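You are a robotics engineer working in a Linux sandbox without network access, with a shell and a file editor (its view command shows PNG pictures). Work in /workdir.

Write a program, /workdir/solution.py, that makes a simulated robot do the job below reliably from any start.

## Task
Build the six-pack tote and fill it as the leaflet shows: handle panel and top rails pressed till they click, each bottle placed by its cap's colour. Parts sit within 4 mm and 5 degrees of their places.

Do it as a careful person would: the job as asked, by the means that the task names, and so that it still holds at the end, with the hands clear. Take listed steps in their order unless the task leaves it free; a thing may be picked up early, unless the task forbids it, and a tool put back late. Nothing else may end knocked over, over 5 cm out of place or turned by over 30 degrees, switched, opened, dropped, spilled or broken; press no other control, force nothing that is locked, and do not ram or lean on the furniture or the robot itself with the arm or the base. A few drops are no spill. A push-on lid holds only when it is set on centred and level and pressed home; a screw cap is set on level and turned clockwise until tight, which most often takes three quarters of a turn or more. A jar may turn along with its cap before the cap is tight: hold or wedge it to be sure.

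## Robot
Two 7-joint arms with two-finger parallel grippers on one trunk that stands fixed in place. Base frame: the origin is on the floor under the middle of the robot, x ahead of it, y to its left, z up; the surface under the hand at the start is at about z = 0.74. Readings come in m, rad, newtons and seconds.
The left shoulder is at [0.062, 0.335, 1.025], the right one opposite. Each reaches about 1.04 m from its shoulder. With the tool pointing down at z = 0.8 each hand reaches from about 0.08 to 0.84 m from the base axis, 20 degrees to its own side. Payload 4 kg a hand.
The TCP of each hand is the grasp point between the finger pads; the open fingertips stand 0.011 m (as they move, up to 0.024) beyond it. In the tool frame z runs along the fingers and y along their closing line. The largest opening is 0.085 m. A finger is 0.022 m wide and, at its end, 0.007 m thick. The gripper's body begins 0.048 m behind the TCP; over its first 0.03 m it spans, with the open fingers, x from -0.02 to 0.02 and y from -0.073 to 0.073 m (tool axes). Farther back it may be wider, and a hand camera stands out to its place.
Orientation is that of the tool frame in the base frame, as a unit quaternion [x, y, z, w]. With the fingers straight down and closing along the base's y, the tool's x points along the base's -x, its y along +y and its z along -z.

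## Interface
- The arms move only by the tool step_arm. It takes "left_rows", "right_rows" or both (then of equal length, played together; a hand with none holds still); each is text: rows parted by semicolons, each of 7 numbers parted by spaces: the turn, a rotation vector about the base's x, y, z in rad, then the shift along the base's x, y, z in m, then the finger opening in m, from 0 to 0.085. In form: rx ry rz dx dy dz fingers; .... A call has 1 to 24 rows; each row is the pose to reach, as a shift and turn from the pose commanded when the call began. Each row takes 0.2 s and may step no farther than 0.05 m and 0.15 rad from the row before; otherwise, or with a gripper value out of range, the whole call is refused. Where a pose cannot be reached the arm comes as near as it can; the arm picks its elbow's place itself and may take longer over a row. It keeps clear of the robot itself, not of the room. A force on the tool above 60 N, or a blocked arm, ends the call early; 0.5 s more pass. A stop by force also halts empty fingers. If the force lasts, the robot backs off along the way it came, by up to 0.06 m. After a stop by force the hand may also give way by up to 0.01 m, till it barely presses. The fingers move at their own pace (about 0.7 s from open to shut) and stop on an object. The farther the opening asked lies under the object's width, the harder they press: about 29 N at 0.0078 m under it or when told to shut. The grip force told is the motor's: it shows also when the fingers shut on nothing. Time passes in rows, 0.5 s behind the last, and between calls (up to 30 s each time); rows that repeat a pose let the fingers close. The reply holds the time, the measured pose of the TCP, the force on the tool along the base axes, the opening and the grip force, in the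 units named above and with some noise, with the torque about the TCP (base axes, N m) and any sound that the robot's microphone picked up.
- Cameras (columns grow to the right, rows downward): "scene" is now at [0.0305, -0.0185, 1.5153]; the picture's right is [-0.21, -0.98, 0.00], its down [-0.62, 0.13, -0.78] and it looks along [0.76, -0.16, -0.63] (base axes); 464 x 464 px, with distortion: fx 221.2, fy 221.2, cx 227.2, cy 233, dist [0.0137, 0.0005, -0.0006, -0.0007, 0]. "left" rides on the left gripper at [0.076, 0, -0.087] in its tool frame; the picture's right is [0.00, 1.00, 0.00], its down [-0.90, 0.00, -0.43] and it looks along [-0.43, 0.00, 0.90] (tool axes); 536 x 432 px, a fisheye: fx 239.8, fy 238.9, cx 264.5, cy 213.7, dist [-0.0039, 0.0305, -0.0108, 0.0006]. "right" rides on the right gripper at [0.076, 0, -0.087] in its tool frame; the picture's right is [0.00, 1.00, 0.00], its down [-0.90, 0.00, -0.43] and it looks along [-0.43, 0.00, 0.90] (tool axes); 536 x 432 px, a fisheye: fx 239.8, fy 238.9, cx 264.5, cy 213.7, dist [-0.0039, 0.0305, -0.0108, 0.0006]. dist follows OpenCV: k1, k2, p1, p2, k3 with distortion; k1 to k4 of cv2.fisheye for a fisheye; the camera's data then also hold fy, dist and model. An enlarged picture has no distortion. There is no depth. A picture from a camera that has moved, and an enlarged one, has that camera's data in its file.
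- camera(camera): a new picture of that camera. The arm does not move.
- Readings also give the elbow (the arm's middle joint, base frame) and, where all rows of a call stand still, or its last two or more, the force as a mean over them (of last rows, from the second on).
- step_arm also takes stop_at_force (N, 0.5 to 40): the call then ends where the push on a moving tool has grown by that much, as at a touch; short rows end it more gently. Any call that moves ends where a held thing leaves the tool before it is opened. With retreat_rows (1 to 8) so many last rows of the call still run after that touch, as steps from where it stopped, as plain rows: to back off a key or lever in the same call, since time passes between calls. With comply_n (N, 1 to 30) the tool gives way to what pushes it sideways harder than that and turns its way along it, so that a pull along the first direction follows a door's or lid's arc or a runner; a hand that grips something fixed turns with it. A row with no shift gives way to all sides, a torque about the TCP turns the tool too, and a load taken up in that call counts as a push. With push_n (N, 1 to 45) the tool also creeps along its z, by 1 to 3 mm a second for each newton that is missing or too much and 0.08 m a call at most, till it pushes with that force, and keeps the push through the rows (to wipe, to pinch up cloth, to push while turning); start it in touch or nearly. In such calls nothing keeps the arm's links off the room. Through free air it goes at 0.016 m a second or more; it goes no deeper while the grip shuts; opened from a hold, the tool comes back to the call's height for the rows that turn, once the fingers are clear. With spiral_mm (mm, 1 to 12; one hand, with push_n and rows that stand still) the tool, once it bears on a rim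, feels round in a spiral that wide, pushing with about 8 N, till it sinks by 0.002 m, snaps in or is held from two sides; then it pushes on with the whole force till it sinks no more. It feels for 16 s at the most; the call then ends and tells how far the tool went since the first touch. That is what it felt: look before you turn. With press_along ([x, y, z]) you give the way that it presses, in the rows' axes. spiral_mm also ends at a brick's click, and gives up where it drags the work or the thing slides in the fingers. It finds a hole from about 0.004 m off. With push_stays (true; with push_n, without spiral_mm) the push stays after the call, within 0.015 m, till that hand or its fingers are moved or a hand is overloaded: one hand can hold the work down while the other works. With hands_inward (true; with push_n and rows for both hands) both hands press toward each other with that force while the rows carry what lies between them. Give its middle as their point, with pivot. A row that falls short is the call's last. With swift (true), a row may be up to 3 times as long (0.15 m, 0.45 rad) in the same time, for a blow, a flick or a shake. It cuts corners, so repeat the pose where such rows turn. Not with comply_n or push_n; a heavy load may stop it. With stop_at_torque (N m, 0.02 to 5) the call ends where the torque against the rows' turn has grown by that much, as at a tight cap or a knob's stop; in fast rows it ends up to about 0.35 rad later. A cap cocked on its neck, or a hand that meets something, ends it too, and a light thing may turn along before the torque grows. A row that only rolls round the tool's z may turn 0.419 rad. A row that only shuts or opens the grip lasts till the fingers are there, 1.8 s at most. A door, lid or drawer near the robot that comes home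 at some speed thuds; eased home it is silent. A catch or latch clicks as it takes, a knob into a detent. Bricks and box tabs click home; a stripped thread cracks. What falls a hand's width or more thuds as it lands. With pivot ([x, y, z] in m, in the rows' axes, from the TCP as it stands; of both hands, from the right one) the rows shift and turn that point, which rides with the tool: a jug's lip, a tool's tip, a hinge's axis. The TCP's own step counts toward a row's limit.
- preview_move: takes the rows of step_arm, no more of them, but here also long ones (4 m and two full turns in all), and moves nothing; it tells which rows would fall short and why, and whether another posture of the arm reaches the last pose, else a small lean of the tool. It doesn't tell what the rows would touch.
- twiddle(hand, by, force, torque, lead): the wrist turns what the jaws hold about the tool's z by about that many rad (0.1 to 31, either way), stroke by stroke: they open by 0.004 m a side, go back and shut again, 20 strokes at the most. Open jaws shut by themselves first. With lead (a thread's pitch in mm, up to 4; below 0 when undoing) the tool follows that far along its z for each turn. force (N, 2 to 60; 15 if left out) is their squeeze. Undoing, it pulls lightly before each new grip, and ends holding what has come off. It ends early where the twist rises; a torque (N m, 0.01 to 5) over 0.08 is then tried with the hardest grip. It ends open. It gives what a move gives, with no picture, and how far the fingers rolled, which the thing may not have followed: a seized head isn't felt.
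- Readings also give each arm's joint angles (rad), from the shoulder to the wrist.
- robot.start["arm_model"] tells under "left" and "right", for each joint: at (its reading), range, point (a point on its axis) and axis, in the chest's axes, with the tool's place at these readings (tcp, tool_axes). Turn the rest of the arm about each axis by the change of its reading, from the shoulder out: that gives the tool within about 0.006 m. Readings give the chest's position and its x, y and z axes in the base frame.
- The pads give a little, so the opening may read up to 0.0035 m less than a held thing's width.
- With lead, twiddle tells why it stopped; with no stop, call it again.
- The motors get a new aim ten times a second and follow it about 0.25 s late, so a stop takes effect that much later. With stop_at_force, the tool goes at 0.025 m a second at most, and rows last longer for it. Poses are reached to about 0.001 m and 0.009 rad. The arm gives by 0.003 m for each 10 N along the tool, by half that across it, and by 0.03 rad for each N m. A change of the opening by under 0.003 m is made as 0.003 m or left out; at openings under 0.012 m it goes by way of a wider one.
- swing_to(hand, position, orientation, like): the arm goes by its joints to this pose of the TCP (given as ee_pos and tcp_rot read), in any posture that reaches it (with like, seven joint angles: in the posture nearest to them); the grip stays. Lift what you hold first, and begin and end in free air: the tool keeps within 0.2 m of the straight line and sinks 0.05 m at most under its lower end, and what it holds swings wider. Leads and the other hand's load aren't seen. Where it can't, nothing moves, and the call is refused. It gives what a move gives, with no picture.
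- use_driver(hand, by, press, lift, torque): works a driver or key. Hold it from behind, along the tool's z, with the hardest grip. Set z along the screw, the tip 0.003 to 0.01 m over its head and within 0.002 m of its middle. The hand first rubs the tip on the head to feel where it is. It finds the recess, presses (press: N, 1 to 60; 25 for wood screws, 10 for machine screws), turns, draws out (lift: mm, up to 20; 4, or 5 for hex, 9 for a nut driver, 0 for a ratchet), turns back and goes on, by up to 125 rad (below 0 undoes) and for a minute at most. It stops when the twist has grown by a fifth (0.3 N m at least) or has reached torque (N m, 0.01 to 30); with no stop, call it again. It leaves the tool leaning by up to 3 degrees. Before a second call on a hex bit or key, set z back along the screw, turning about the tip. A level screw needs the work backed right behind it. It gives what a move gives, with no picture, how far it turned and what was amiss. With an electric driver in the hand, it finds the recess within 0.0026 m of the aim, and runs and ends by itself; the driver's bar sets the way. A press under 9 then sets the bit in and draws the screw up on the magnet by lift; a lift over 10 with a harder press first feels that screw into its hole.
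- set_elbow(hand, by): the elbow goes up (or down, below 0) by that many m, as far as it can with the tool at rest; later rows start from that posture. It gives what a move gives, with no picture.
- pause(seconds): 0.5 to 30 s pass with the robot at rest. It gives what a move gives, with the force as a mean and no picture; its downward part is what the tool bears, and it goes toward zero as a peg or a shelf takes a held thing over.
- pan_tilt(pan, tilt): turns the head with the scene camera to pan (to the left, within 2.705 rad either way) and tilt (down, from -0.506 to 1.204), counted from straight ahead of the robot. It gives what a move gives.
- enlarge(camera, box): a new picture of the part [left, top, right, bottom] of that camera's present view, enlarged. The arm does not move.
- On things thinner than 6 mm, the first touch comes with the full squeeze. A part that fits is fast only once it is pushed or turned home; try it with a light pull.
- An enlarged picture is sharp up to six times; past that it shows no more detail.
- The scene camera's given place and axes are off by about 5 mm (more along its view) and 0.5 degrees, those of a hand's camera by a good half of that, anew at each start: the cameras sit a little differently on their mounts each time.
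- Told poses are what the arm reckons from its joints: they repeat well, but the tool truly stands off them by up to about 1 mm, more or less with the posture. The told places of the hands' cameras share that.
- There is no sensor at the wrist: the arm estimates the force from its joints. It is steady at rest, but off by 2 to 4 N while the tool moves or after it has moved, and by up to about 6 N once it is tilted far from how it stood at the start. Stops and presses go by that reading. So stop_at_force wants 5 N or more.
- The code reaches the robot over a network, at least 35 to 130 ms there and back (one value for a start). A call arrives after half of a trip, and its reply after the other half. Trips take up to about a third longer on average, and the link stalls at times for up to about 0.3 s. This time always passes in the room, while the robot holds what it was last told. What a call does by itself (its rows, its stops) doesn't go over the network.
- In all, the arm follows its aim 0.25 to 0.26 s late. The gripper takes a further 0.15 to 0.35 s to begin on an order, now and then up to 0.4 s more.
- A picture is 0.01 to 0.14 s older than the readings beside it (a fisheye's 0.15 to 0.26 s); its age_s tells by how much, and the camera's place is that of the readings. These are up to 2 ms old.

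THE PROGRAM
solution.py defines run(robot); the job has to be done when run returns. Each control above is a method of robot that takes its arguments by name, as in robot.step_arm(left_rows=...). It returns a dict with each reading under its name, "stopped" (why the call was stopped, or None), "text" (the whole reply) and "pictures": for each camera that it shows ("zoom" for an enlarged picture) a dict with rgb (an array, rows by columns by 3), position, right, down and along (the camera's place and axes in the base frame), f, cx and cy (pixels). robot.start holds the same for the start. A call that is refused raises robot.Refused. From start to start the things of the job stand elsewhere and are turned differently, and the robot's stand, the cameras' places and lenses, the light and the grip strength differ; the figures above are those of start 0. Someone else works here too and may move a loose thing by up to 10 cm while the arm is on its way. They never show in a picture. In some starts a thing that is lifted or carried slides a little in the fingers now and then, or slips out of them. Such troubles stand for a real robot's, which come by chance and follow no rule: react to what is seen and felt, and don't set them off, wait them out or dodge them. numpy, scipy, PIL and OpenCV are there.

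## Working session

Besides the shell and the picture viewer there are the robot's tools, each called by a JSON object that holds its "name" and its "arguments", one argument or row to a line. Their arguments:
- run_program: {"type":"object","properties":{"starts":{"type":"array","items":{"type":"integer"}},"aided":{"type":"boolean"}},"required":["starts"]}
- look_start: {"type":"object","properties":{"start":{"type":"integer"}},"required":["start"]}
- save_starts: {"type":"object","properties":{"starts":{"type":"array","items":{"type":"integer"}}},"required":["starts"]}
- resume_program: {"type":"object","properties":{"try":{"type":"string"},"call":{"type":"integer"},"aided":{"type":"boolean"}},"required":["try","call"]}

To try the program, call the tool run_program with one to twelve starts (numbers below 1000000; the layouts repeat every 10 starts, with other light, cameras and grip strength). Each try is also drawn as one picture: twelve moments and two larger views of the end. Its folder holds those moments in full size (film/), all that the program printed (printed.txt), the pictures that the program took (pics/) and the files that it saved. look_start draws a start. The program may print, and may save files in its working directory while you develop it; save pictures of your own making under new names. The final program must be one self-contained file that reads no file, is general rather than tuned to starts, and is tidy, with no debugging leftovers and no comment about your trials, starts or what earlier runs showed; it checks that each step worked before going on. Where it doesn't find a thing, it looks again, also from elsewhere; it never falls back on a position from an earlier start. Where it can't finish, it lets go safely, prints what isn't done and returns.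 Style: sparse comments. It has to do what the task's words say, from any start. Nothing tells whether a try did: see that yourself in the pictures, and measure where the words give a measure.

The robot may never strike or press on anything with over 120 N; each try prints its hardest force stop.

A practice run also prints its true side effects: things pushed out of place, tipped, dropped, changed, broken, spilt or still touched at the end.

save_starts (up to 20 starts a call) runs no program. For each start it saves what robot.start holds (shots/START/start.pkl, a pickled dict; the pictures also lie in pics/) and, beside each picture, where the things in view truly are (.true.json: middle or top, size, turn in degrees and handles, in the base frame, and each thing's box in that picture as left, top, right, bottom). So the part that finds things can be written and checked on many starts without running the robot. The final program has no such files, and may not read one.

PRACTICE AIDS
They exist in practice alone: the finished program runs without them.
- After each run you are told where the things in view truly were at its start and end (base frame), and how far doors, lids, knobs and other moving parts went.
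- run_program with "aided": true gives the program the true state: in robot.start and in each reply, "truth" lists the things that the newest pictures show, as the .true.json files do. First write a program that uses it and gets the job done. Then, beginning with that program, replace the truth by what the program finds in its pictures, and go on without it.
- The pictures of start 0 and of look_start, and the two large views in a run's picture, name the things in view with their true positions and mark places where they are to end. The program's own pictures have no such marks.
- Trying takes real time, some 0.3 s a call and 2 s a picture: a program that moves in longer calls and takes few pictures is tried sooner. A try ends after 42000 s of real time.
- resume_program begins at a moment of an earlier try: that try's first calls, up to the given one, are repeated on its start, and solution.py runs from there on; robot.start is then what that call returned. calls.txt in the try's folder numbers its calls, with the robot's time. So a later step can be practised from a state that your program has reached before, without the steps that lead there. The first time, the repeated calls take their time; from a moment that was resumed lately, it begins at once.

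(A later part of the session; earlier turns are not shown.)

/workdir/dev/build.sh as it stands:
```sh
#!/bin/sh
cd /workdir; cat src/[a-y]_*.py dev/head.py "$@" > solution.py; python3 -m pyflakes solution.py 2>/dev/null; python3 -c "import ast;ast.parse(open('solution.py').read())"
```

View /workdir/runs/028_start104/film.png

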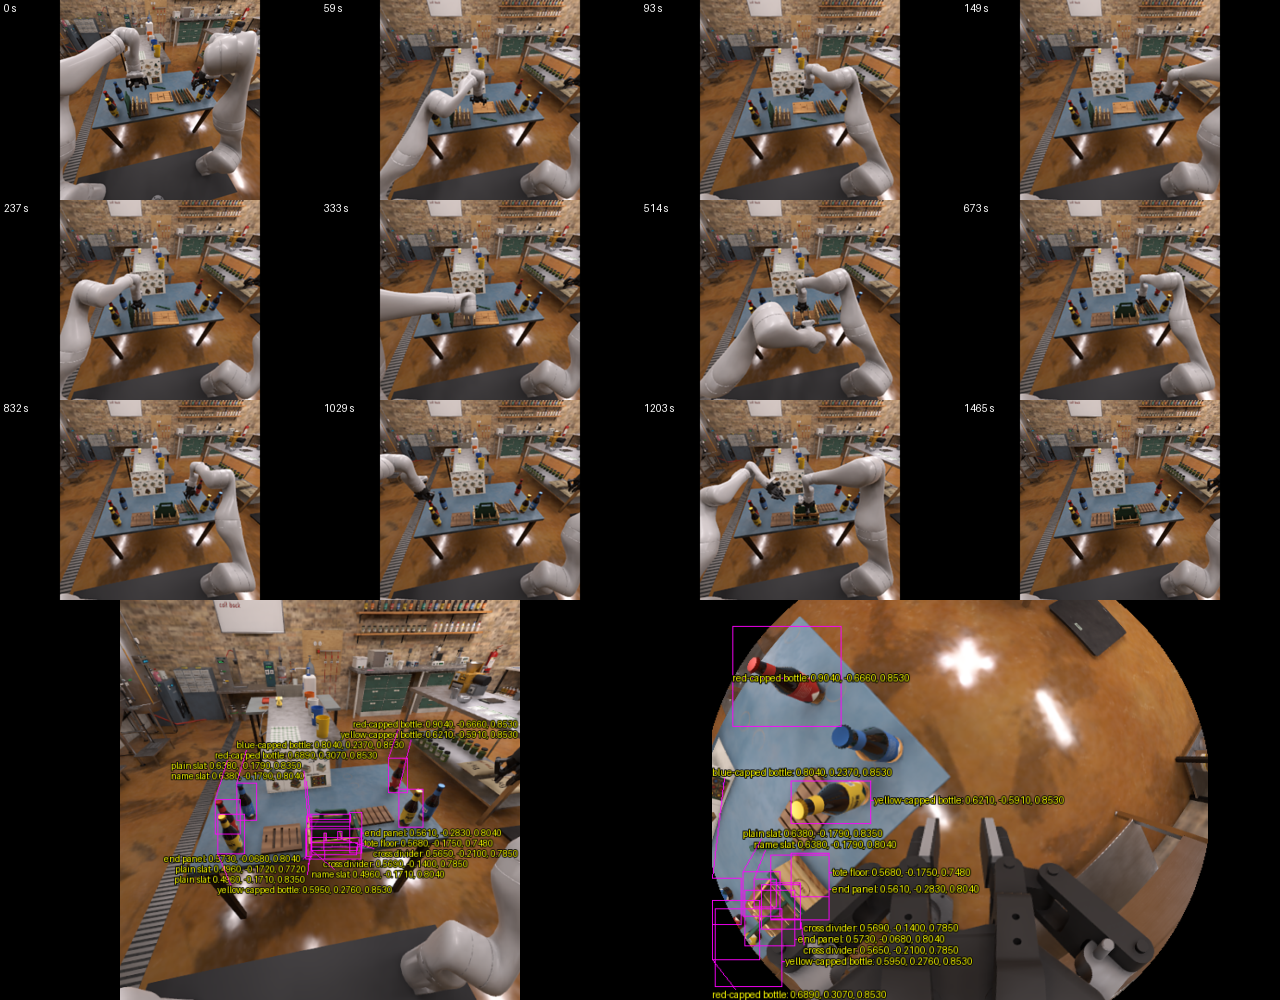

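View /workdir/runs/028_start106/film.png

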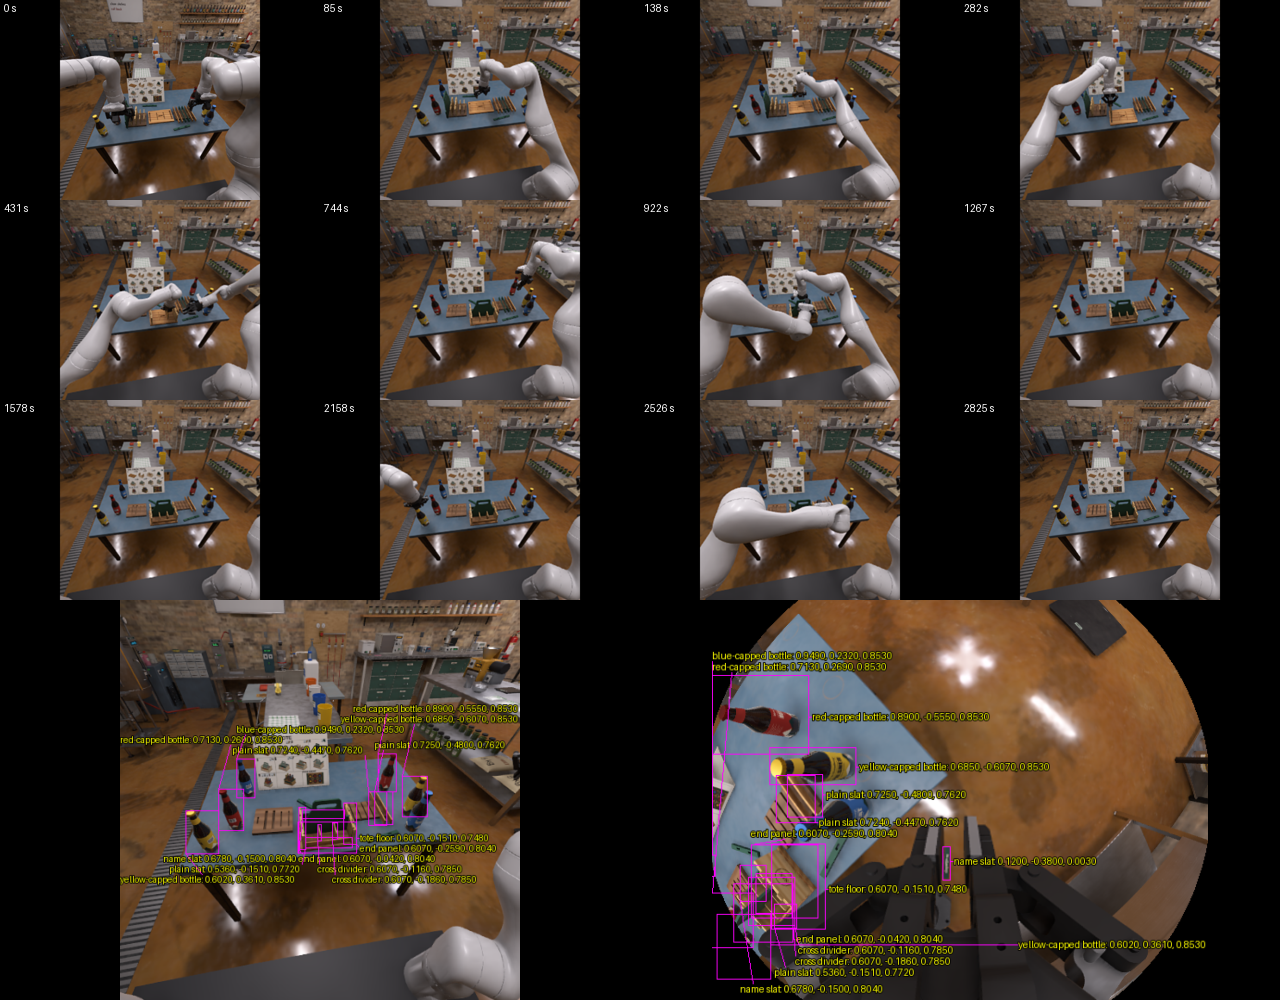

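```bash
cd /workdir; cat /tmp/dry_re.txt | tail -20; ls runs/028_start106 runs/028_start104; head -5 runs/028_start106/calls.txt; cat dev/b.sh dev/head.py
```

```text
8 ok 19 170s maxcost 1.4 []
13 ok 19 129s maxcost 1.4 []
115 ok 19 116s maxcost 1.4 []
116 FAIL RuntimeError('gave up: no plain slat can be brought to its place') 10 157s maxcost 1.5 ['AGAIN no plain slat can be brought to its place']
125 ok 19 95s maxcost 1.4 []
126 ok 19 97s maxcost 2.3 []
128 ok 19 147s maxcost 1.4 ['NOWATCH top rail']
runs/028_start104:
calls.txt
film
film.png
pics
printed.txt
solution.py

runs/028_start106:
calls.txt
film
film.png
pics
printed.txt
solution.py
1 3.4 s step_arm
2 12.5 s swing_to
3 15.9 s step_arm
4 25.8 s swing_to
5 25.9 s camera
#!/bin/sh
# b.sh RESUME LAST [extra files]
cd /workdir; R="$1"; L="$2"; shift; shift
sed "1s|.*|RESUME, LAST = $R, $L|" dev/m1.py > /tmp/m1x.py; dev/build.sh /tmp/m1x.py "$@"
# ---- dev only
import pickle as _pk, time as _time, traceback as _tb
np.set_printoptions(precision=2, suppress=True, linewidth=220)
class Recorder:
    def __init__(self, robot):
        self._r, self.start, self.Refused, self.log, self.t = robot, robot.start, robot.Refused, [], 0
    def __getattr__(self, name):
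        def call(**kw):
            r = getattr(self._r, name)(**kw)
            self.t = r.get('t', self.t)
            slim = dict(r); slim['pictures'] = {k: {a: b for a, b in p.items() if a != 'rgb'} for k, p in (r.get('pictures') or {}).items()}
            self.log.append((name, kw, slim))
            if r.get('stopped'): note('STOP', r['stopped'][8:75])
            extra = [l for l in r['text'].splitlines() if name not in ('camera', 'enlarge') and not l.startswith(('t:', 'left_', 'right_', 'chest', 'head pan', 'stopped', 'left joints allow', 'right joints allow'))]
            extra = [l for l in extra if name != 'set_elbow']
            if extra: note('TEXT', ' / '.join(extra)[:300])
            return r
        return call
    def save(self):
        _pk.dump(dict(start=self.start, log=self.log), open('log.pkl', 'wb'))
_rec, _out = [None], [None]
def _fmt(x):
    if isinstance(x, np.ndarray) and x.shape == (4, 4):
        return '[%.1f %.1f %.1f|%.2f %.2f %.2f]' % (*(x[:3, 3] / MM), *Rotation.from_matrix(x[:3, :3]).as_euler('xyz', degrees=True))
    if isinstance(x, str) and x.startswith('stopped in'): return 'stopped'
    if isinstance(x, (float, np.floating)): return '%.2f' % x
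    return str(x)
def note(*a):
    r = _rec[0]
    print('%4d %4.0f' % ((len(r.log), r.t) if r else (0, 0)), *map(_fmt, a), file=_out[0], flush=True)
def run(robot):
    rec = _rec[0] = Recorder(robot); _out[0] = open('notes.txt', 'w')
    try: main(rec)
    except Exception as e:
        note(_tb.format_exc() if not isinstance(e, Trouble) else 'TROUBLE ' + str(e)); print(repr(e)[:100])
    finally: rec.save(); _out[0].close()
def _named():
    out = {}
    for k, v in globals().items():
        if isinstance(v, (Shape, Kind, type)) or k in ('LEAFLET', 'LEAFLET_FOOT'): out[k] = v
    for c in CAPS:
        out['B' + c] = BOTTLES[c]; out['P' + c] = bottle_pieces(c)
    return out
def save_state(job, tag):
    ids = {id(v): k for k, v in _named().items() if not isinstance(v, type) or v.__module__ == Job.__module__}; ids[id(job.robot)] = 'robot'
    class P(_pk.Pickler):
        def persistent_id(self, o): return ids.get(id(o))
    for v in job.eyes.lens.values(): v.image = None; v.picture = {k: x for k, x in v.picture.items() if k != 'rgb'}
    P(open('state_%s.pkl' % tag, 'wb')).dump(job); note('STATE', tag)
def load_state(path, robot):
    names = dict(_named(), robot=robot)
    class U(_pk.Unpickler):
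        def persistent_load(self, k): return names[k]
    return U(open(path, 'rb')).load()
```

```bash
cd /workdir; dev/b.sh None 99; cat src/d_arm.py src/e_eyes.py
```

```text
# ---------------------------------------------------------------- arms

WIDE = 0.085
UPPER_ARM, FOREARM, LONGEST, SHORTEST = 0.421, 0.3145, 0.725, 0.3
OUTWARD = 40
LIMB = Shape().solid([(55 * np.cos(a), 55 * np.sin(a), z) for a in np.arange(6) * np.pi / 3 for z in (-205, 205)])


def limb(a, b):
    """A link of an arm from a to b."""
    along = unit(b - a)
    side = unit(np.cross(along, [0.3, 0.5, 0.81]))
    return LIMB, pose((a + b) / 2, np.array([side, np.cross(along, side), along]).T)


class Arm:
    def __init__(self, robot, name):
        self.robot, self.name = robot, name
        self.side = 1 if name == "left" else -1
        model, chest = robot.start["arm_model"][name], np.array(robot.start["chest position"])
        self.shoulder = np.array(model["point"][1]) + chest
        self.hand_length = np.linalg.norm(np.subtract(model["point"][5], model["tcp"]))
        self.opening, self.heard = WIDE, []
        self.load = self.hold = self.held_width = None
        self.rest = pose((0.47, 0.77 * self.side, 1.12), pointing(42 * self.side, 18))
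        self.read(robot.start)
        self.aim = self.T

    def read(self, reply):
        def get(key):
            return np.array(reply[f"{self.name}_{key}"], float)

        self.T = pose(get("ee_pos"), Rotation.from_quat(get("tcp_rot")).as_matrix())
        self.q, self.force, self.elbow = get("joint angles"), get("ft_force"), get("elbow")
        self.width, self.squeeze = float(get("gripper_width")), float(get("grasp_force"))
        if self.load:
            self.load.T = self.T @ self.hold
        self.heard += [line for line in reply["text"].lower().splitlines() if "sound" in line or "heard" in line]
        return reply

    def wrist(self, T):
        return T[:3, 3] - self.hand_length * T[:3, 2]

    def forearm(self, wrist, swivel):
        """The forearm's axes for a place of the wrist."""
        x, y, z = wrist - self.shoulder
        distance = math.hypot(x, y, z)
        fold = math.acos(max(-1, min(1, (distance ** 2 + FOREARM ** 2 - UPPER_ARM ** 2) / (2 * distance * FOREARM))))
        return about(2, math.atan2(y, x)) @ about(1, -math.asin(z / distance)) @ about(0, -self.side * swivel * DEG) @ about(1, fold)

    def tool(self, wrist, roll, bend, spin, swivel=0):
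        """The tool pose for a place of the wrist and its three angles."""
        R = self.forearm(wrist, swivel) @ about(0, self.side * roll) @ about(1, np.pi / 2 + bend) @ about(2, np.pi + self.side * spin)
        return pose(wrist + self.hand_length * R[:, 2], R)

    def posture(self, T, swivel=0):
        """The wrist's distance, the elbow's place and the joint angles at a tool pose, with the elbow up or swivelled out."""
        wrist, forearm = self.wrist(T) - self.shoulder, self.forearm(self.wrist(T), swivel)
        upper, A = wrist - FOREARM * forearm[:, 0], forearm.T @ T[:3, :3]
        swing, lift = math.atan2(upper[1], upper[0]), math.atan2(math.hypot(*upper[:2]), upper[2])
        hinge = forearm[:, 1] @ about(2, swing) @ about(1, lift)
        return math.hypot(*wrist), self.shoulder + upper, [
            -self.side * swing, lift, self.side * math.atan2(-hinge[0], hinge[1]), math.acos(min(1, upper @ forearm[:, 0] / UPPER_ARM)),
            self.side * math.atan2(A[1, 2], -A[2, 2]), math.acos(max(-1, min(1, A[0, 2]))), -self.side * math.atan2(A[0, 1], A[0, 0])]

    def slack(self, T, swivel=0):
        """How far inside its reach the arm stays at a tool pose, clear of the trunk, its joints' ends and their dead points."""
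        distance, elbow, (_, lift, _, _, roll, bend, spin) = self.posture(T, swivel)
        forward = swivel or (elbow - self.shoulder)[:2] @ (self.wrist(T) - self.shoulder)[:2]
        spare = min(2.4 - abs(roll), bend - 0.3, 1.95 - bend, 2.85 - abs(spin), (160 - abs(self.twist(T))) * DEG,
                    2 * math.copysign(lift, forward) - 0.16)
        x, y, _ = self.wrist(T) * (1, self.side, 1)
        return min(LONGEST - distance, distance - SHORTEST, 0.15 * spare, max(x - 0.18 + 0.2 * min(y + 0.1, 0), y - 0.25))

    def stretch(self, T):
        """The mean lever of elbow, wrist and hand about the shoulder."""
        return sum(math.hypot(*(point - self.shoulder)[:2]) for point in (self.posture(T)[1], self.wrist(T), T[:3, 3])) / 3

    def swivel(self, T):
        """How far out the elbow should stand at a tool pose."""
        slack = self.slack(T)
        return OUTWARD if slack < 0.025 and self.slack(T, OUTWARD) > slack + 0.01 else 0

    def pieces(self, T=None):
        """The hand and the arm, where they are or would be at a tool pose."""
        T, elbow = (self.T, self.elbow) if T is None else (T, self.posture(T)[1])
        return hand_at(T, self.width) + [limb(self.shoulder, elbow), limb(elbow, self.wrist(T))]

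    def elbow_room(self, T, obstacles, most):
        """How far the forearm stays off the obstacles at a tool pose, up to most."""
        return gap([limb(self.posture(T, self.swivel(T))[1], self.wrist(T))], obstacles, most + 0.015) - 0.015

    def bearing(self, point):
        out = point - self.shoulder
        return math.atan2(out[1], out[0]) / DEG

    def twist(self, T):
        """How far the hand is turned from heading straight away from the shoulder."""
        return wrap(math.atan2(T[0, 1], -T[1, 1]) / DEG - self.bearing(self.wrist(T)))

    def way(self, A, B, shares):
        """Poses on the line from A to B, turning the way round that the wrist allows."""
        a, b = (self.bearing(self.wrist(T)) + self.twist(T) for T in (A, B))
        A, B = pose(A[:3, 3], turn("z", -a) @ A[:3, :3]), pose(B[:3, 3], turn("z", -b) @ B[:3, :3])
        steps = [(between(A, B, s), a + s * (b - a)) for s in shares]
        return [pose(T[:3, 3], turn("z", heading) @ T[:3, :3]) for T, heading in steps]

    def length(self, A, B):
        """The length of a move, with three radians counted as a metre."""
        steps = self.way(A, B, np.linspace(0, 1, 5))
        return max(apart(A, B)[0] * MM, sum(apart(a, b)[1] for a, b in zip(steps, steps[1:])) * DEG / 3)

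    def send(self, poses, **options):
        """One call through these poses; tells why it stopped, if it did."""
        rows = [[*Rotation.from_matrix(T[:3, :3] @ self.aim[:3, :3].T).as_rotvec(), *(T[:3, 3] - self.aim[:3, 3]),
                 self.opening] for T in poses]
        text = "; ".join(" ".join(f"{x:.5f}" for x in row) for row in rows)
        reply = self.read(self.robot.step_arm(**{self.name + "_rows": text}, **options))
        stopped = reply["stopped"] or ("out of reach" if "out of reach" in reply["text"] else None)
        self.aim = self.T if stopped else poses[-1]
        if self.load and (self.held_width - self.width > (1.2 * MM if self.load.round else self.held_width / 2)
                          or "left the tool" in str(stopped)):
            note("DROP", self.load.name, self.load.T, self.width / MM)
            raise Slipped(self)
        return stopped

    def move(self, *targets, speed=0.04, **options):
        """Goes straight from target to target, easing in and out; speed is in m a row."""
        poses, last = [], self.aim
        for target in targets:
            count = int(self.length(last, target) / speed + 0.999)
            steps = np.r_[0.5, np.ones(count - 1), 0.5] if count * speed > 0.011 and count > (speed < 0.01) else np.ones(max(count, 1))
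            poses += self.way(last, target, np.cumsum(steps) / steps.sum())
            last = target
        for part in np.array_split(np.array(poses), (len(poses) + 21) // 22):
            stopped = self.send(part, **options)
            if stopped:
                return stopped

    def raise_elbow(self):
        if np.linalg.norm(self.elbow - self.posture(self.T)[1]) > 0.06 and not self.swivel(self.T):
            self.read(self.robot.set_elbow(hand=self.name, by=0.3))

    @property
    def arrived(self):
        distance, angle = apart(self.T, self.aim)
        return distance < 4 and angle < 2

    @property
    def resting(self):
        return apart(self.aim, self.rest)[0] < 5

    def resync(self):
        """Takes the pose at rest as the aim, after a call that has shifted it."""
        self.send([self.aim] * 3)
        self.aim = self.T

    @property
    def flipped(self):
        return self.q[1] < 0 or self.q[5] < 0.1

    @property
    def wound(self):
        return self.flipped or abs(self.q[2]) > 1.2

    def carry(self, *places, **options):
        """Brings the load through these poses, keeping the present gap between aim and tool."""
        return self.move(*[T @ inv(self.load.T) @ self.aim for T in places], **options)

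    def grip(self, opening):
        self.opening = opening
        self.send([self.aim] * 2)
        return self.width

    def seize(self, thing, grasp, width):
        """Closes the fingers on a thing of this width; tells whether they hold it."""
        if abs(self.grip(0) - width) > (6 if thing.round else 3) * MM:
            return False
        hold = inv(self.T) @ thing.T
        self.load, self.held_width = thing, self.width
        self.hold = pose((0, -apply(hold, grasp[:3, 3])[1], 0)) @ hold
        return True

    def swing(self, T, swivel=0):
        quat = Rotation.from_matrix(T[:3, :3]).as_quat()
        self.read(self.robot.swing_to(hand=self.name, position=T[:3, 3].tolist(), orientation=quat.tolist(),
                                      like=self.posture(T, swivel)[2]))
        self.aim = self.T


# ---------------------------------------------------------------- cameras

class Eyes:
    def __init__(self, robot, arms):
        self.robot, self.arms = robot, arms
        self.lens = {name: View(picture, name) for name, picture in robot.start["pictures"].items()}
        self.riding = {name: inv(arm.T) @ self.lens[name].told for name, arm in arms.items()}
        self.mount = {name: np.zeros(6) for name in self.lens}
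        self.white = {name: np.ones(3) for name in self.lens}

    def place(self, camera):
        told = self.arms[camera].T @ self.riding[camera] if camera in self.arms else self.lens[camera].told
        return nudged(told, self.mount[camera])

    def look(self, camera, points=None, margin=0.01):
        """A new picture, enlarged round the points if there are any."""
        lens, box = self.lens[camera], None
        if points is not None:
            local = apply(inv(self.place(camera)), points)
            pixels = lens.pixels(local)
            pixels = pixels[lens.inside(pixels, -20)]
            if len(pixels) > 1:
                rim = margin * lens.f[0] / np.median(np.linalg.norm(local, axis=1))
                size = np.clip(((np.ptp(pixels, axis=0) + 2 * rim) / lens.size).max(), 1 / 6, 1) * lens.size
                corner = np.clip((pixels.min(0) + pixels.max(0) - size) / 2, 0, lens.size - size)
                if camera == "scene" or size[0] < 0.62 * lens.size[0]:
                    box = [int(x) for x in (*corner, *(corner + size))]
        if box:
            picture = self.robot.enlarge(camera=camera, box=box)["pictures"]["zoom"]
        else:
            picture = self.robot.camera(camera=camera)["pictures"][camera]
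            self.lens[camera] = View(picture, camera)
        blockers = [piece for name, arm in self.arms.items() for piece in arm.pieces()
                    if name != camera or piece[0] is not CAMERA]
        return View(picture, camera, self.mount[camera], self.white[camera], blockers)

    def balance(self, view, points):
        """Evens out a camera's brightness and colour cast by the table top under these points."""
        pixels = view.project(points)
        rgb = view.colours(pixels[view.inside(pixels)])
        rgb = rgb[(rgb[:, 2] > 1.05 * rgb[:, 0]) & (rgb[:, 2] > 40)]
        if len(rgb) > 30:
            gain = np.median(rgb, 0) / (96, 118, 127)
            view.white = self.white[view.camera] = gain.mean() * np.clip(gain / gain.mean(), 0.85, 1.15)

    def calibrate(self, sightings, T):
        """Finds how the cameras sit, and the pose of a body near T, from fits of it in single views."""
        cameras = sorted({view.camera for view, _ in sightings})
        doubt = np.concatenate([spread(30, 30, 0.6, 0.05, 0.05, 5)] + [
            spread(5, 5, 9, 0.6, 0.6, 0.6) if c == "scene" else spread(2, 2, 5, 0.3, 0.3, 0.3) for c in cameras])

        def misses(x):
            nudges = (x * doubt).reshape(-1, 6)
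            return np.concatenate([x] + [
                offset(nudged(T, nudges[0]), nudged(view.told, nudges[1 + cameras.index(view.camera)]) @ inv(view.T) @ body.T)
                / np.hypot(body.error, spread(0.4, 0.4, 0.4, 0.1, 0.1, 0.1)) for view, body in sightings])

        nudges = (least_squares(misses, np.zeros(len(doubt)), loss="soft_l1", f_scale=2).x * doubt).reshape(-1, 6)
        self.mount.update(zip(cameras, nudges[1:]))
        return nudged(T, nudges[0])
```

```bash
cd /workdir; cat src/f_plan.py
```

```text
# ---------------------------------------------------------------- the things of the job, grasps and routes

class Kind:
    """A sort of part: its thickness, the top edge by which it is taken, and how far above its seat it first meets the tote.

    Spans are places (x, z, axis, width) where the fingers can also close across its edges.
    """

    def __init__(self, name, shape, thickness, top, half_edge, entry, spans=()):
        self.name, self.shape, self.spans = name, shape, spans
        self.thickness, self.top, self.half_edge, self.entry = (x * MM for x in (thickness, top, half_edge, entry))
        self.wide, self.loose = self.thickness + np.array((12, 6) if half_edge else (24, 14)) * MM


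def across(places, z, width):
    return [(x, z, 2, width) for x in sorted({*places, *(-x for x in places)})]


SLAT_SPANS = across((0, 25, 50, 75, 95), SLAT_HEIGHT / 2, SLAT_HEIGHT)
END_PANEL = Kind("end panel", END, 12, WALL, 84, TONGUE, [(x, WALL + z, 0, 20) for x in (-TENON_AT, TENON_AT) for z in (12, 14)])
CROSS_DIVIDER = Kind("divider", DIVIDER, 6, 70, 60, TONGUE, across((62.5, 66), 35, 70))
HANDLE_PANEL = Kind("handle panel", HANDLE, 8, 205, 48, WALL, across((0, 14, 26), 194.5, 21) + [(0, -12.5, 0, 44)])
PLAIN = Kind("plain slat", PLAIN_SLAT, 6, SLAT_HEIGHT, 48, WALL, SLAT_SPANS)
NAMED = Kind("name slat", NAME_SLAT, 6, SLAT_HEIGHT, 48, WALL, SLAT_SPANS)
TOP_RAIL = Kind("top rail", RAIL, 18, RAIL_HEIGHT, 48, 12, across((0, 15, 58, 70), RAIL_HEIGHT / 2, RAIL_HEIGHT))
BOTTLES = {c: Kind(c + "-capped bottle", bottle_shape(c), 29, BOTTLE_HEIGHT, 0, WALL + RAIL_HEIGHT) for c in CAPS}
ROOMY = 8 * MM
Plan = namedtuple("Plan", "cost arm grasp start goal widths")
PAD = np.array(list(product(np.linspace(-9, 9, 5), [0], np.linspace(-12, 22, 9)))) * MM


class Thing(Body):
    """Something on the table; base is the thing that it stands in, and seat its place in the tote.

    A held part is bound for a seat once its grip suits that. Origin and trace are its last pose and picture at rest.
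    """

    def __init__(self, name, pieces, T, kind=None, base=None):
        super().__init__(pieces, T)
        self.name, self.kind, self.base = name, kind, base
        self.seat, self.bound, self.origin = None, None, self.T
        self.fallen, self.fitted, self.trace = False, False, ()

    @property
    def shape(self):
        return self.kind.shape if self.kind else self.pieces[0][0]

    @property
    def away(self):
        """How a hand comes to this thing."""
        return backed if self.fallen else raised

    @property
    def round(self):
        return self.kind in BOTTLES.values()


def part(kind, T, base=None):
    return Thing(kind.name, bottle_pieces(kind.shape.colour) if kind in BOTTLES.values() else kind.shape, T, kind, base)


def together(things, doubt=None):
    """One body made of several, in the frame of the first."""
    back = inv(things[0].T)
    return Body([(shape, back @ T) for thing in things for shape, T in thing.placed()], things[0].T, doubt)


def put(things, T):
    """Moves things as one till the first is at T."""
    change = T @ inv(things[0].T)
    for thing in things:
        thing.T = change @ thing.T


def pieces_of(things):
    return [piece for thing in things for piece in thing.placed()]


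@cache
def grasps(kind):
    """Tool poses on a part, in its frame, each with a cost for how poorly it holds."""
    if kind in BOTTLES.values():
        by_neck = [(lean, z, abs(lean - 48) / 60) for lean, z in ((60, 196), (50, 195), (42, 196), (35, 197), (28, 196))]
        by_cap = [(lean, 214, 1.2) for lean in (10, 25, 40, 50)]
        return [(pose((0, 0, z * MM), pointing(heading, lean)), cost)
                for heading, (lean, z, cost) in product(range(0, 360, 15), by_neck + by_cap)]
    found = []
    for heading, lean, along, depth in product((0, 180), (0, 7, 14, 21, 30, 40, 50), np.linspace(-1, 1, 13) * kind.half_edge,
                                               np.array([10, 14, 18, 26, 34]) * MM):
        tips = (24 * np.cos(lean * DEG) + 11 * np.sin(lean * DEG)) * MM
        T = pose((along, 0, kind.top + tips - depth), pointing(heading, lean))
        hold = kind.shape.holds(apply(T, PAD)).mean()
        if hold > 0.1 and depth < 0.6 * kind.top + 3 * MM and gap(hand_at(T, kind.wide), [(kind.shape, np.eye(4))]) > 3 * MM:
            found.append((T, 1.1 - 2 * min(hold, 0.55) + 6 * abs(along) + lean / 250))
    return found


@cache
def pinches(kind):
    """Tool poses all round a flat part, for when it has fallen, by the width between the fingers."""
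    shape, found = kind.shape, {kind.thickness: []}
    middle = shape.skin[0].mean(0)

    def add(width, T, cost, room):
        if gap(hand_at(T, width + 12 * MM), [(shape, np.eye(4))]) > room:
            found.setdefault(width, []).append((T, cost + 4 * np.linalg.norm(apply(T, (0, 0, 0.015)) - middle)))

    for angle, roll, share, depth in product(range(0, 360, 20), (0, 180), np.linspace(0, 1, 7), (8 * MM, 13 * MM, 24 * MM)):
        R = turn("y", angle) @ pointing(0, 0, roll)
        x, _, z = (shape.wires @ R).T
        aside = x.min() + 8 * MM + share * (np.ptp(x) - 16 * MM)
        T = pose(R @ (aside, 0, z[np.abs(x - aside) < 11 * MM].min(initial=1) + depth - 24 * MM), R)
        hold = shape.holds(apply(T, PAD)).mean()
        if hold > 0.15:
            add(kind.thickness, T, 1.1 - 2 * min(hold, 0.55), 3 * MM)
    for (x, z, axis, width), face, lean, roll in product(kind.spans, (-1, 1), (0, -10, 10, -22, 22, -35, 35), (0, 180)):
        closing, inward = np.eye(3)[axis], face * np.eye(3)[1]
        R = np.array([np.cross(closing, inward), closing, inward]).T @ turn("y", lean) @ turn("z", roll)
        tip = np.array([x, 0, z]) * MM + inward * (kind.thickness / 2 - (1.4 + 11 * abs(np.sin(lean * DEG))) * MM)
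        area = min(shape.holds(apply(pose(tip, R), np.array(list(product(range(-10, 11), [side * (width / 2 - 1.5)], np.arange(-12, 0) + 0.5))) * MM)).sum()
                   for side in (-1, 1))
        if area > 22:
            add(width * MM, backed(pose(tip, R), fingertip(width) * MM), 0.3 + 25 / area + abs(lean) / 100, 0.5 * MM)
    return found


def backed(T, distance):
    return shifted(T, -distance * T[:3, 2])


def raised(T, distance):
    return shifted(T, distance * UP)


class Stage:
    """The poses, each with a cost, that a thing may have at one end of a move, and what stands round them.

    The hand comes and goes as away tells. Without swivels, the arm's reach is not asked. Heavy things are taken with a short lever.
    """

    def __init__(self, poses, obstacles, widths, rise, swivels=(0,), away=raised, least=1.2 * MM, heavy=False):
        self.poses, self.obstacles, self.widths, self.rise, self.swivels = poses, obstacles, widths, rise, swivels
        self.away, self.least, self.heavy, self.known = away, least, heavy, {}

    def reachable(self, arm, grasp):
        if not self.swivels:
            yield from self.poses
        for (T, cost), swivel in product(self.poses, self.swivels):
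            slack = arm.slack(T @ grasp, swivel)
            slack = min(slack, arm.slack(self.away(T @ grasp, self.rise), swivel)) if slack > 0 else 0
            if slack > 0:
                cost += swivel / 100 + (self.heavy and 2500 * max(arm.stretch(T @ grasp) - 0.62, 0) ** 2)
                beyond = max(-arm.side * (T[1, 3] + 0.1) - 0.1, 0)
                yield T, cost + 1.5 * max(1 - slack / 0.04, 0) ** 2 + abs(arm.twist(T @ grasp)) / 300 + 4 * beyond

    def room(self, T, grasp):
        key = id(T), id(grasp)
            room = ROOMY
            for width, distance in zip(self.widths + self.widths[:1] * 2, (0, 0, 0.02, 0.045)):
                room = gap(hand_at(self.away(T @ grasp, distance), width), self.obstacles, room) if room > 0 else room
            self.known[key] = room, T, grasp
        return self.known[key][0]


def anywhere(obstacles=(), widths=(0,), least=0):
    """A stage in the thing's own frame."""
    return Stage([(np.eye(4), 0)], obstacles, list(widths), 0, (), backed, least)


def plans(arms, holds, first, last):
    """Arms, grasps, starts and goals for a move, the cheapest first."""
    tick, stages = count(), (last, first)
    heap = sorted((cost, next(tick), 0, arm, grasp, ()) for arm, (grasp, cost) in product(arms, holds))
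    budget = len(first.known) + len(last.known) + 1200
    while heap and len(first.known) + len(last.known) < budget:
        cost, _, done, arm, grasp, poses = heappop(heap)
        if done == 4:
            yield Plan(cost, arm, grasp, *poses[::-1], first.widths)
        elif done < 2:
            for T, extra in stages[done].reachable(arm, grasp):
                heappush(heap, (cost + extra, next(tick), done + 1, arm, grasp, poses + (T,)))
        else:
            room = stages[done - 2].room(poses[done - 2], grasp)
            if stages[done - 2].swivels and room > 0:
                room = arm.elbow_room(poses[done - 2] @ grasp, stages[done - 2].obstacles, room)
            if room > stages[done - 2].least:
                heappush(heap, (cost + 2 * (1 - room / ROOMY) ** 2 - 0.55, next(tick), done + 1, arm, grasp, poses))


def route(arm, goal, obstacles):
    """Poses by which an arm gets to a goal with room for its hand and its load, which stays low; None if there is no way."""
    plenty, tier = (0.016, 0.012) if arm.load else (0.02, 0.04)
    sags = [] if not arm.load else [0, 0.012] if arm.load.round else [0]

    def room(T):
        load = [piece for sag in sags for piece in arm.load.placed(raised(T @ arm.hold, -sag))]
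        return arm.elbow_room(T, obstacles, gap(hand_at(T, max(arm.opening, arm.width)) + load, obstacles, plenty))

    def spare(stops, floor):
        least = plenty
        legs = [arm.way(A, B, np.linspace(0, 1, int(arm.length(A, B) / 0.02) + 2)[1:]) for A, B in zip(stops, stops[1:])]
        poses = [T for leg in legs for T in leg]
        if min(slack(T) for T in poses) < reach:
            return -1
        for i in np.random.default_rng(0).permutation(len(poses)):
            T = poses[i]
            allowed = min(tight + 0.1 * np.linalg.norm((T - end)[:2, 3]) for tight, end in ends)
            least = min(least, room(T) + max(plenty - allowed, 0))
            if least <= floor:
                break
        return least

    def over(T, height, pull):
        T = pose((*T[:2, 3], max(height, T[2, 3])), T[:3, :3])
        for _ in range(15):
            if arm.posture(T)[0] < LONGEST - 0.005:
                break
            T = shifted(T, 0.01 * pull)
        return T

    def slack(T):
        return max(arm.slack(T, swivel) for swivel in swivels)

    def hug(stops):
        """The same way, with its rise put off for as long as that saves height."""
        ground, A, B = stops[:3]
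        poses, best, most = arm.way(A, B, np.linspace(0, 1, int(arm.length(A, B) / 0.015) + 2)), [A], 0.08
        for drop in np.arange((A - ground)[2, 3], 0.025, -tier):
            lower = [raised(T, -drop) for T in poses]
            free = next((i for i, T in enumerate(lower) if room(T) < 0.85 * plenty or slack(T) < reach), len(poses)) - 1
            if free * drop > most:
                best, most = [lower[0], lower[free], poses[free]], free * drop
        return [ground] + best + stops[2:]

    def by_joints():
        """Ways on which the wrist's joints turn evenly, for where a straight one would leave their range."""
        rng = np.random.default_rng(0)
        for lift in np.linspace(0, 0.3, 60):
            swivel = max(swivels)
            a, b = (np.r_[arm.wrist(T), arm.posture(T, swivel)[2][4:]] for T in (start, goal))
            a, b, c, d = a, *(q + np.r_[lift * (UP - rng.random() * unit(q[:3] - arm.shoulder)), 0, 0, 0] for q in (a, b)), b
            middle = (b + c) / 2 + lift * rng.normal(size=6) * (0.3, 0.3, 0.1, 1, 1, 1)
            steps = [q for p, r in zip((a, b, middle, c), (b, middle, c, d))
                     for q in np.linspace(p, r, int(np.abs(r - p) @ (5, 5, 5, 1.5, 1.5, 0.7)) + 2)[1:]]
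            yield [arm.tool(q[:3], *q[3:], swivel) for q in steps[:-1]] + [goal]

    def tidy(stops):
        return [B for A, B in zip([start] + stops, stops) if B is goal or max(apart(A, B)) > 1]

    start = arm.aim
    swivels = {0, arm.swivel(start), arm.swivel(goal)}
    reach = min(0, slack(start), slack(goal)) - 4 * MM
    ends = [(room(T), T) for T in (start, goal)]
    if ends[1][0] < -2 * MM:
        return None
    low = min(start[2, 3], goal[2, 3])
    ways = [[goal]]
    for height, pull in product(low + np.arange(0, 0.45, tier), (0, -30 * arm.side, 30 * arm.side)):
        A, B = (over(T, height, turn("z", pull) @ (-1, 0, 0)) for T in (start, goal))
        middle = arm.way(A, B, [0.5])[0]
        ways += [[A, B, goal]] + [[A, over(shifted(middle, (ahead, 0, 0)), height, -np.eye(3)[0]), B, goal]
                                  for ahead in (-0.08, 0.08) if not pull]
    best, most = None, 0.002
    for stops in ways:
        least = spare([start] + tidy(stops), most)
        if least > most:
            best, most = stops, least
            if least > 0.85 * plenty:
                break
    if not best:
        return next((tidy(stops) for stops in by_joints() if spare([start] + tidy(stops), 0.6 * plenty) > 0.6 * plenty), None)
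    if arm.load and len(best) > 2:
        lower = hug(hug([start] + best)[::-1])[::-1][1:]
        if spare([start] + tidy(lower), 0.9 * most) > 0.9 * most:
            best = lower
    return tidy(best)


def midair(holds, load, obstacles, level):
    """A cost and a pose for a part in the air at which two arms, each given with its grasp, reach it; None if there is none."""
    middle = np.mean([grasp[:3, 3] for _, grasp in holds], 0)

    def at(R, place):
        return pose(place, R) @ pose(-middle)

    def ease(T):
        return min(arm.slack(backed(T @ grasp, distance)) for arm, grasp in holds for distance in (0, 0.07))

    turns = Rotation.random(3000, random_state=0).as_matrix()
    for _, grasp in holds:
        tilts = (turns @ grasp[:3, :3])[:, 2]
        turns = turns[(tilts[:, 2] < -0.05) & (np.abs(tilts[:, 1]) < 0.85)]
    turns = sorted(turns, key=lambda R: -ease(at(R, (0.6, 0, level + 0.2))))[:12]
    options = [(3 * height - 25 * min(ease(T), 0.045) + 3 * abs(x - 0.66), T)
               for R, x, y, height in product(turns, (0.54, 0.6, 0.66, 0.72), (-0.2, -0.1, 0, 0.1), (0.12, 0.18, 0.24, 0.3))
               for T in [at(R, (x, y, level + height))] if ease(T) > 0.01]
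    for cost, T in sorted(options, key=lambda option: option[0])[:150]:
        a, b = (arm.pieces(T @ grasp) for arm, grasp in holds)
        if gap(a + b + load.placed(T), obstacles) > 0.025 and min(gap(a[2:], b), gap(a, b[2:])) > 0.01:
            return cost + 1, T
```

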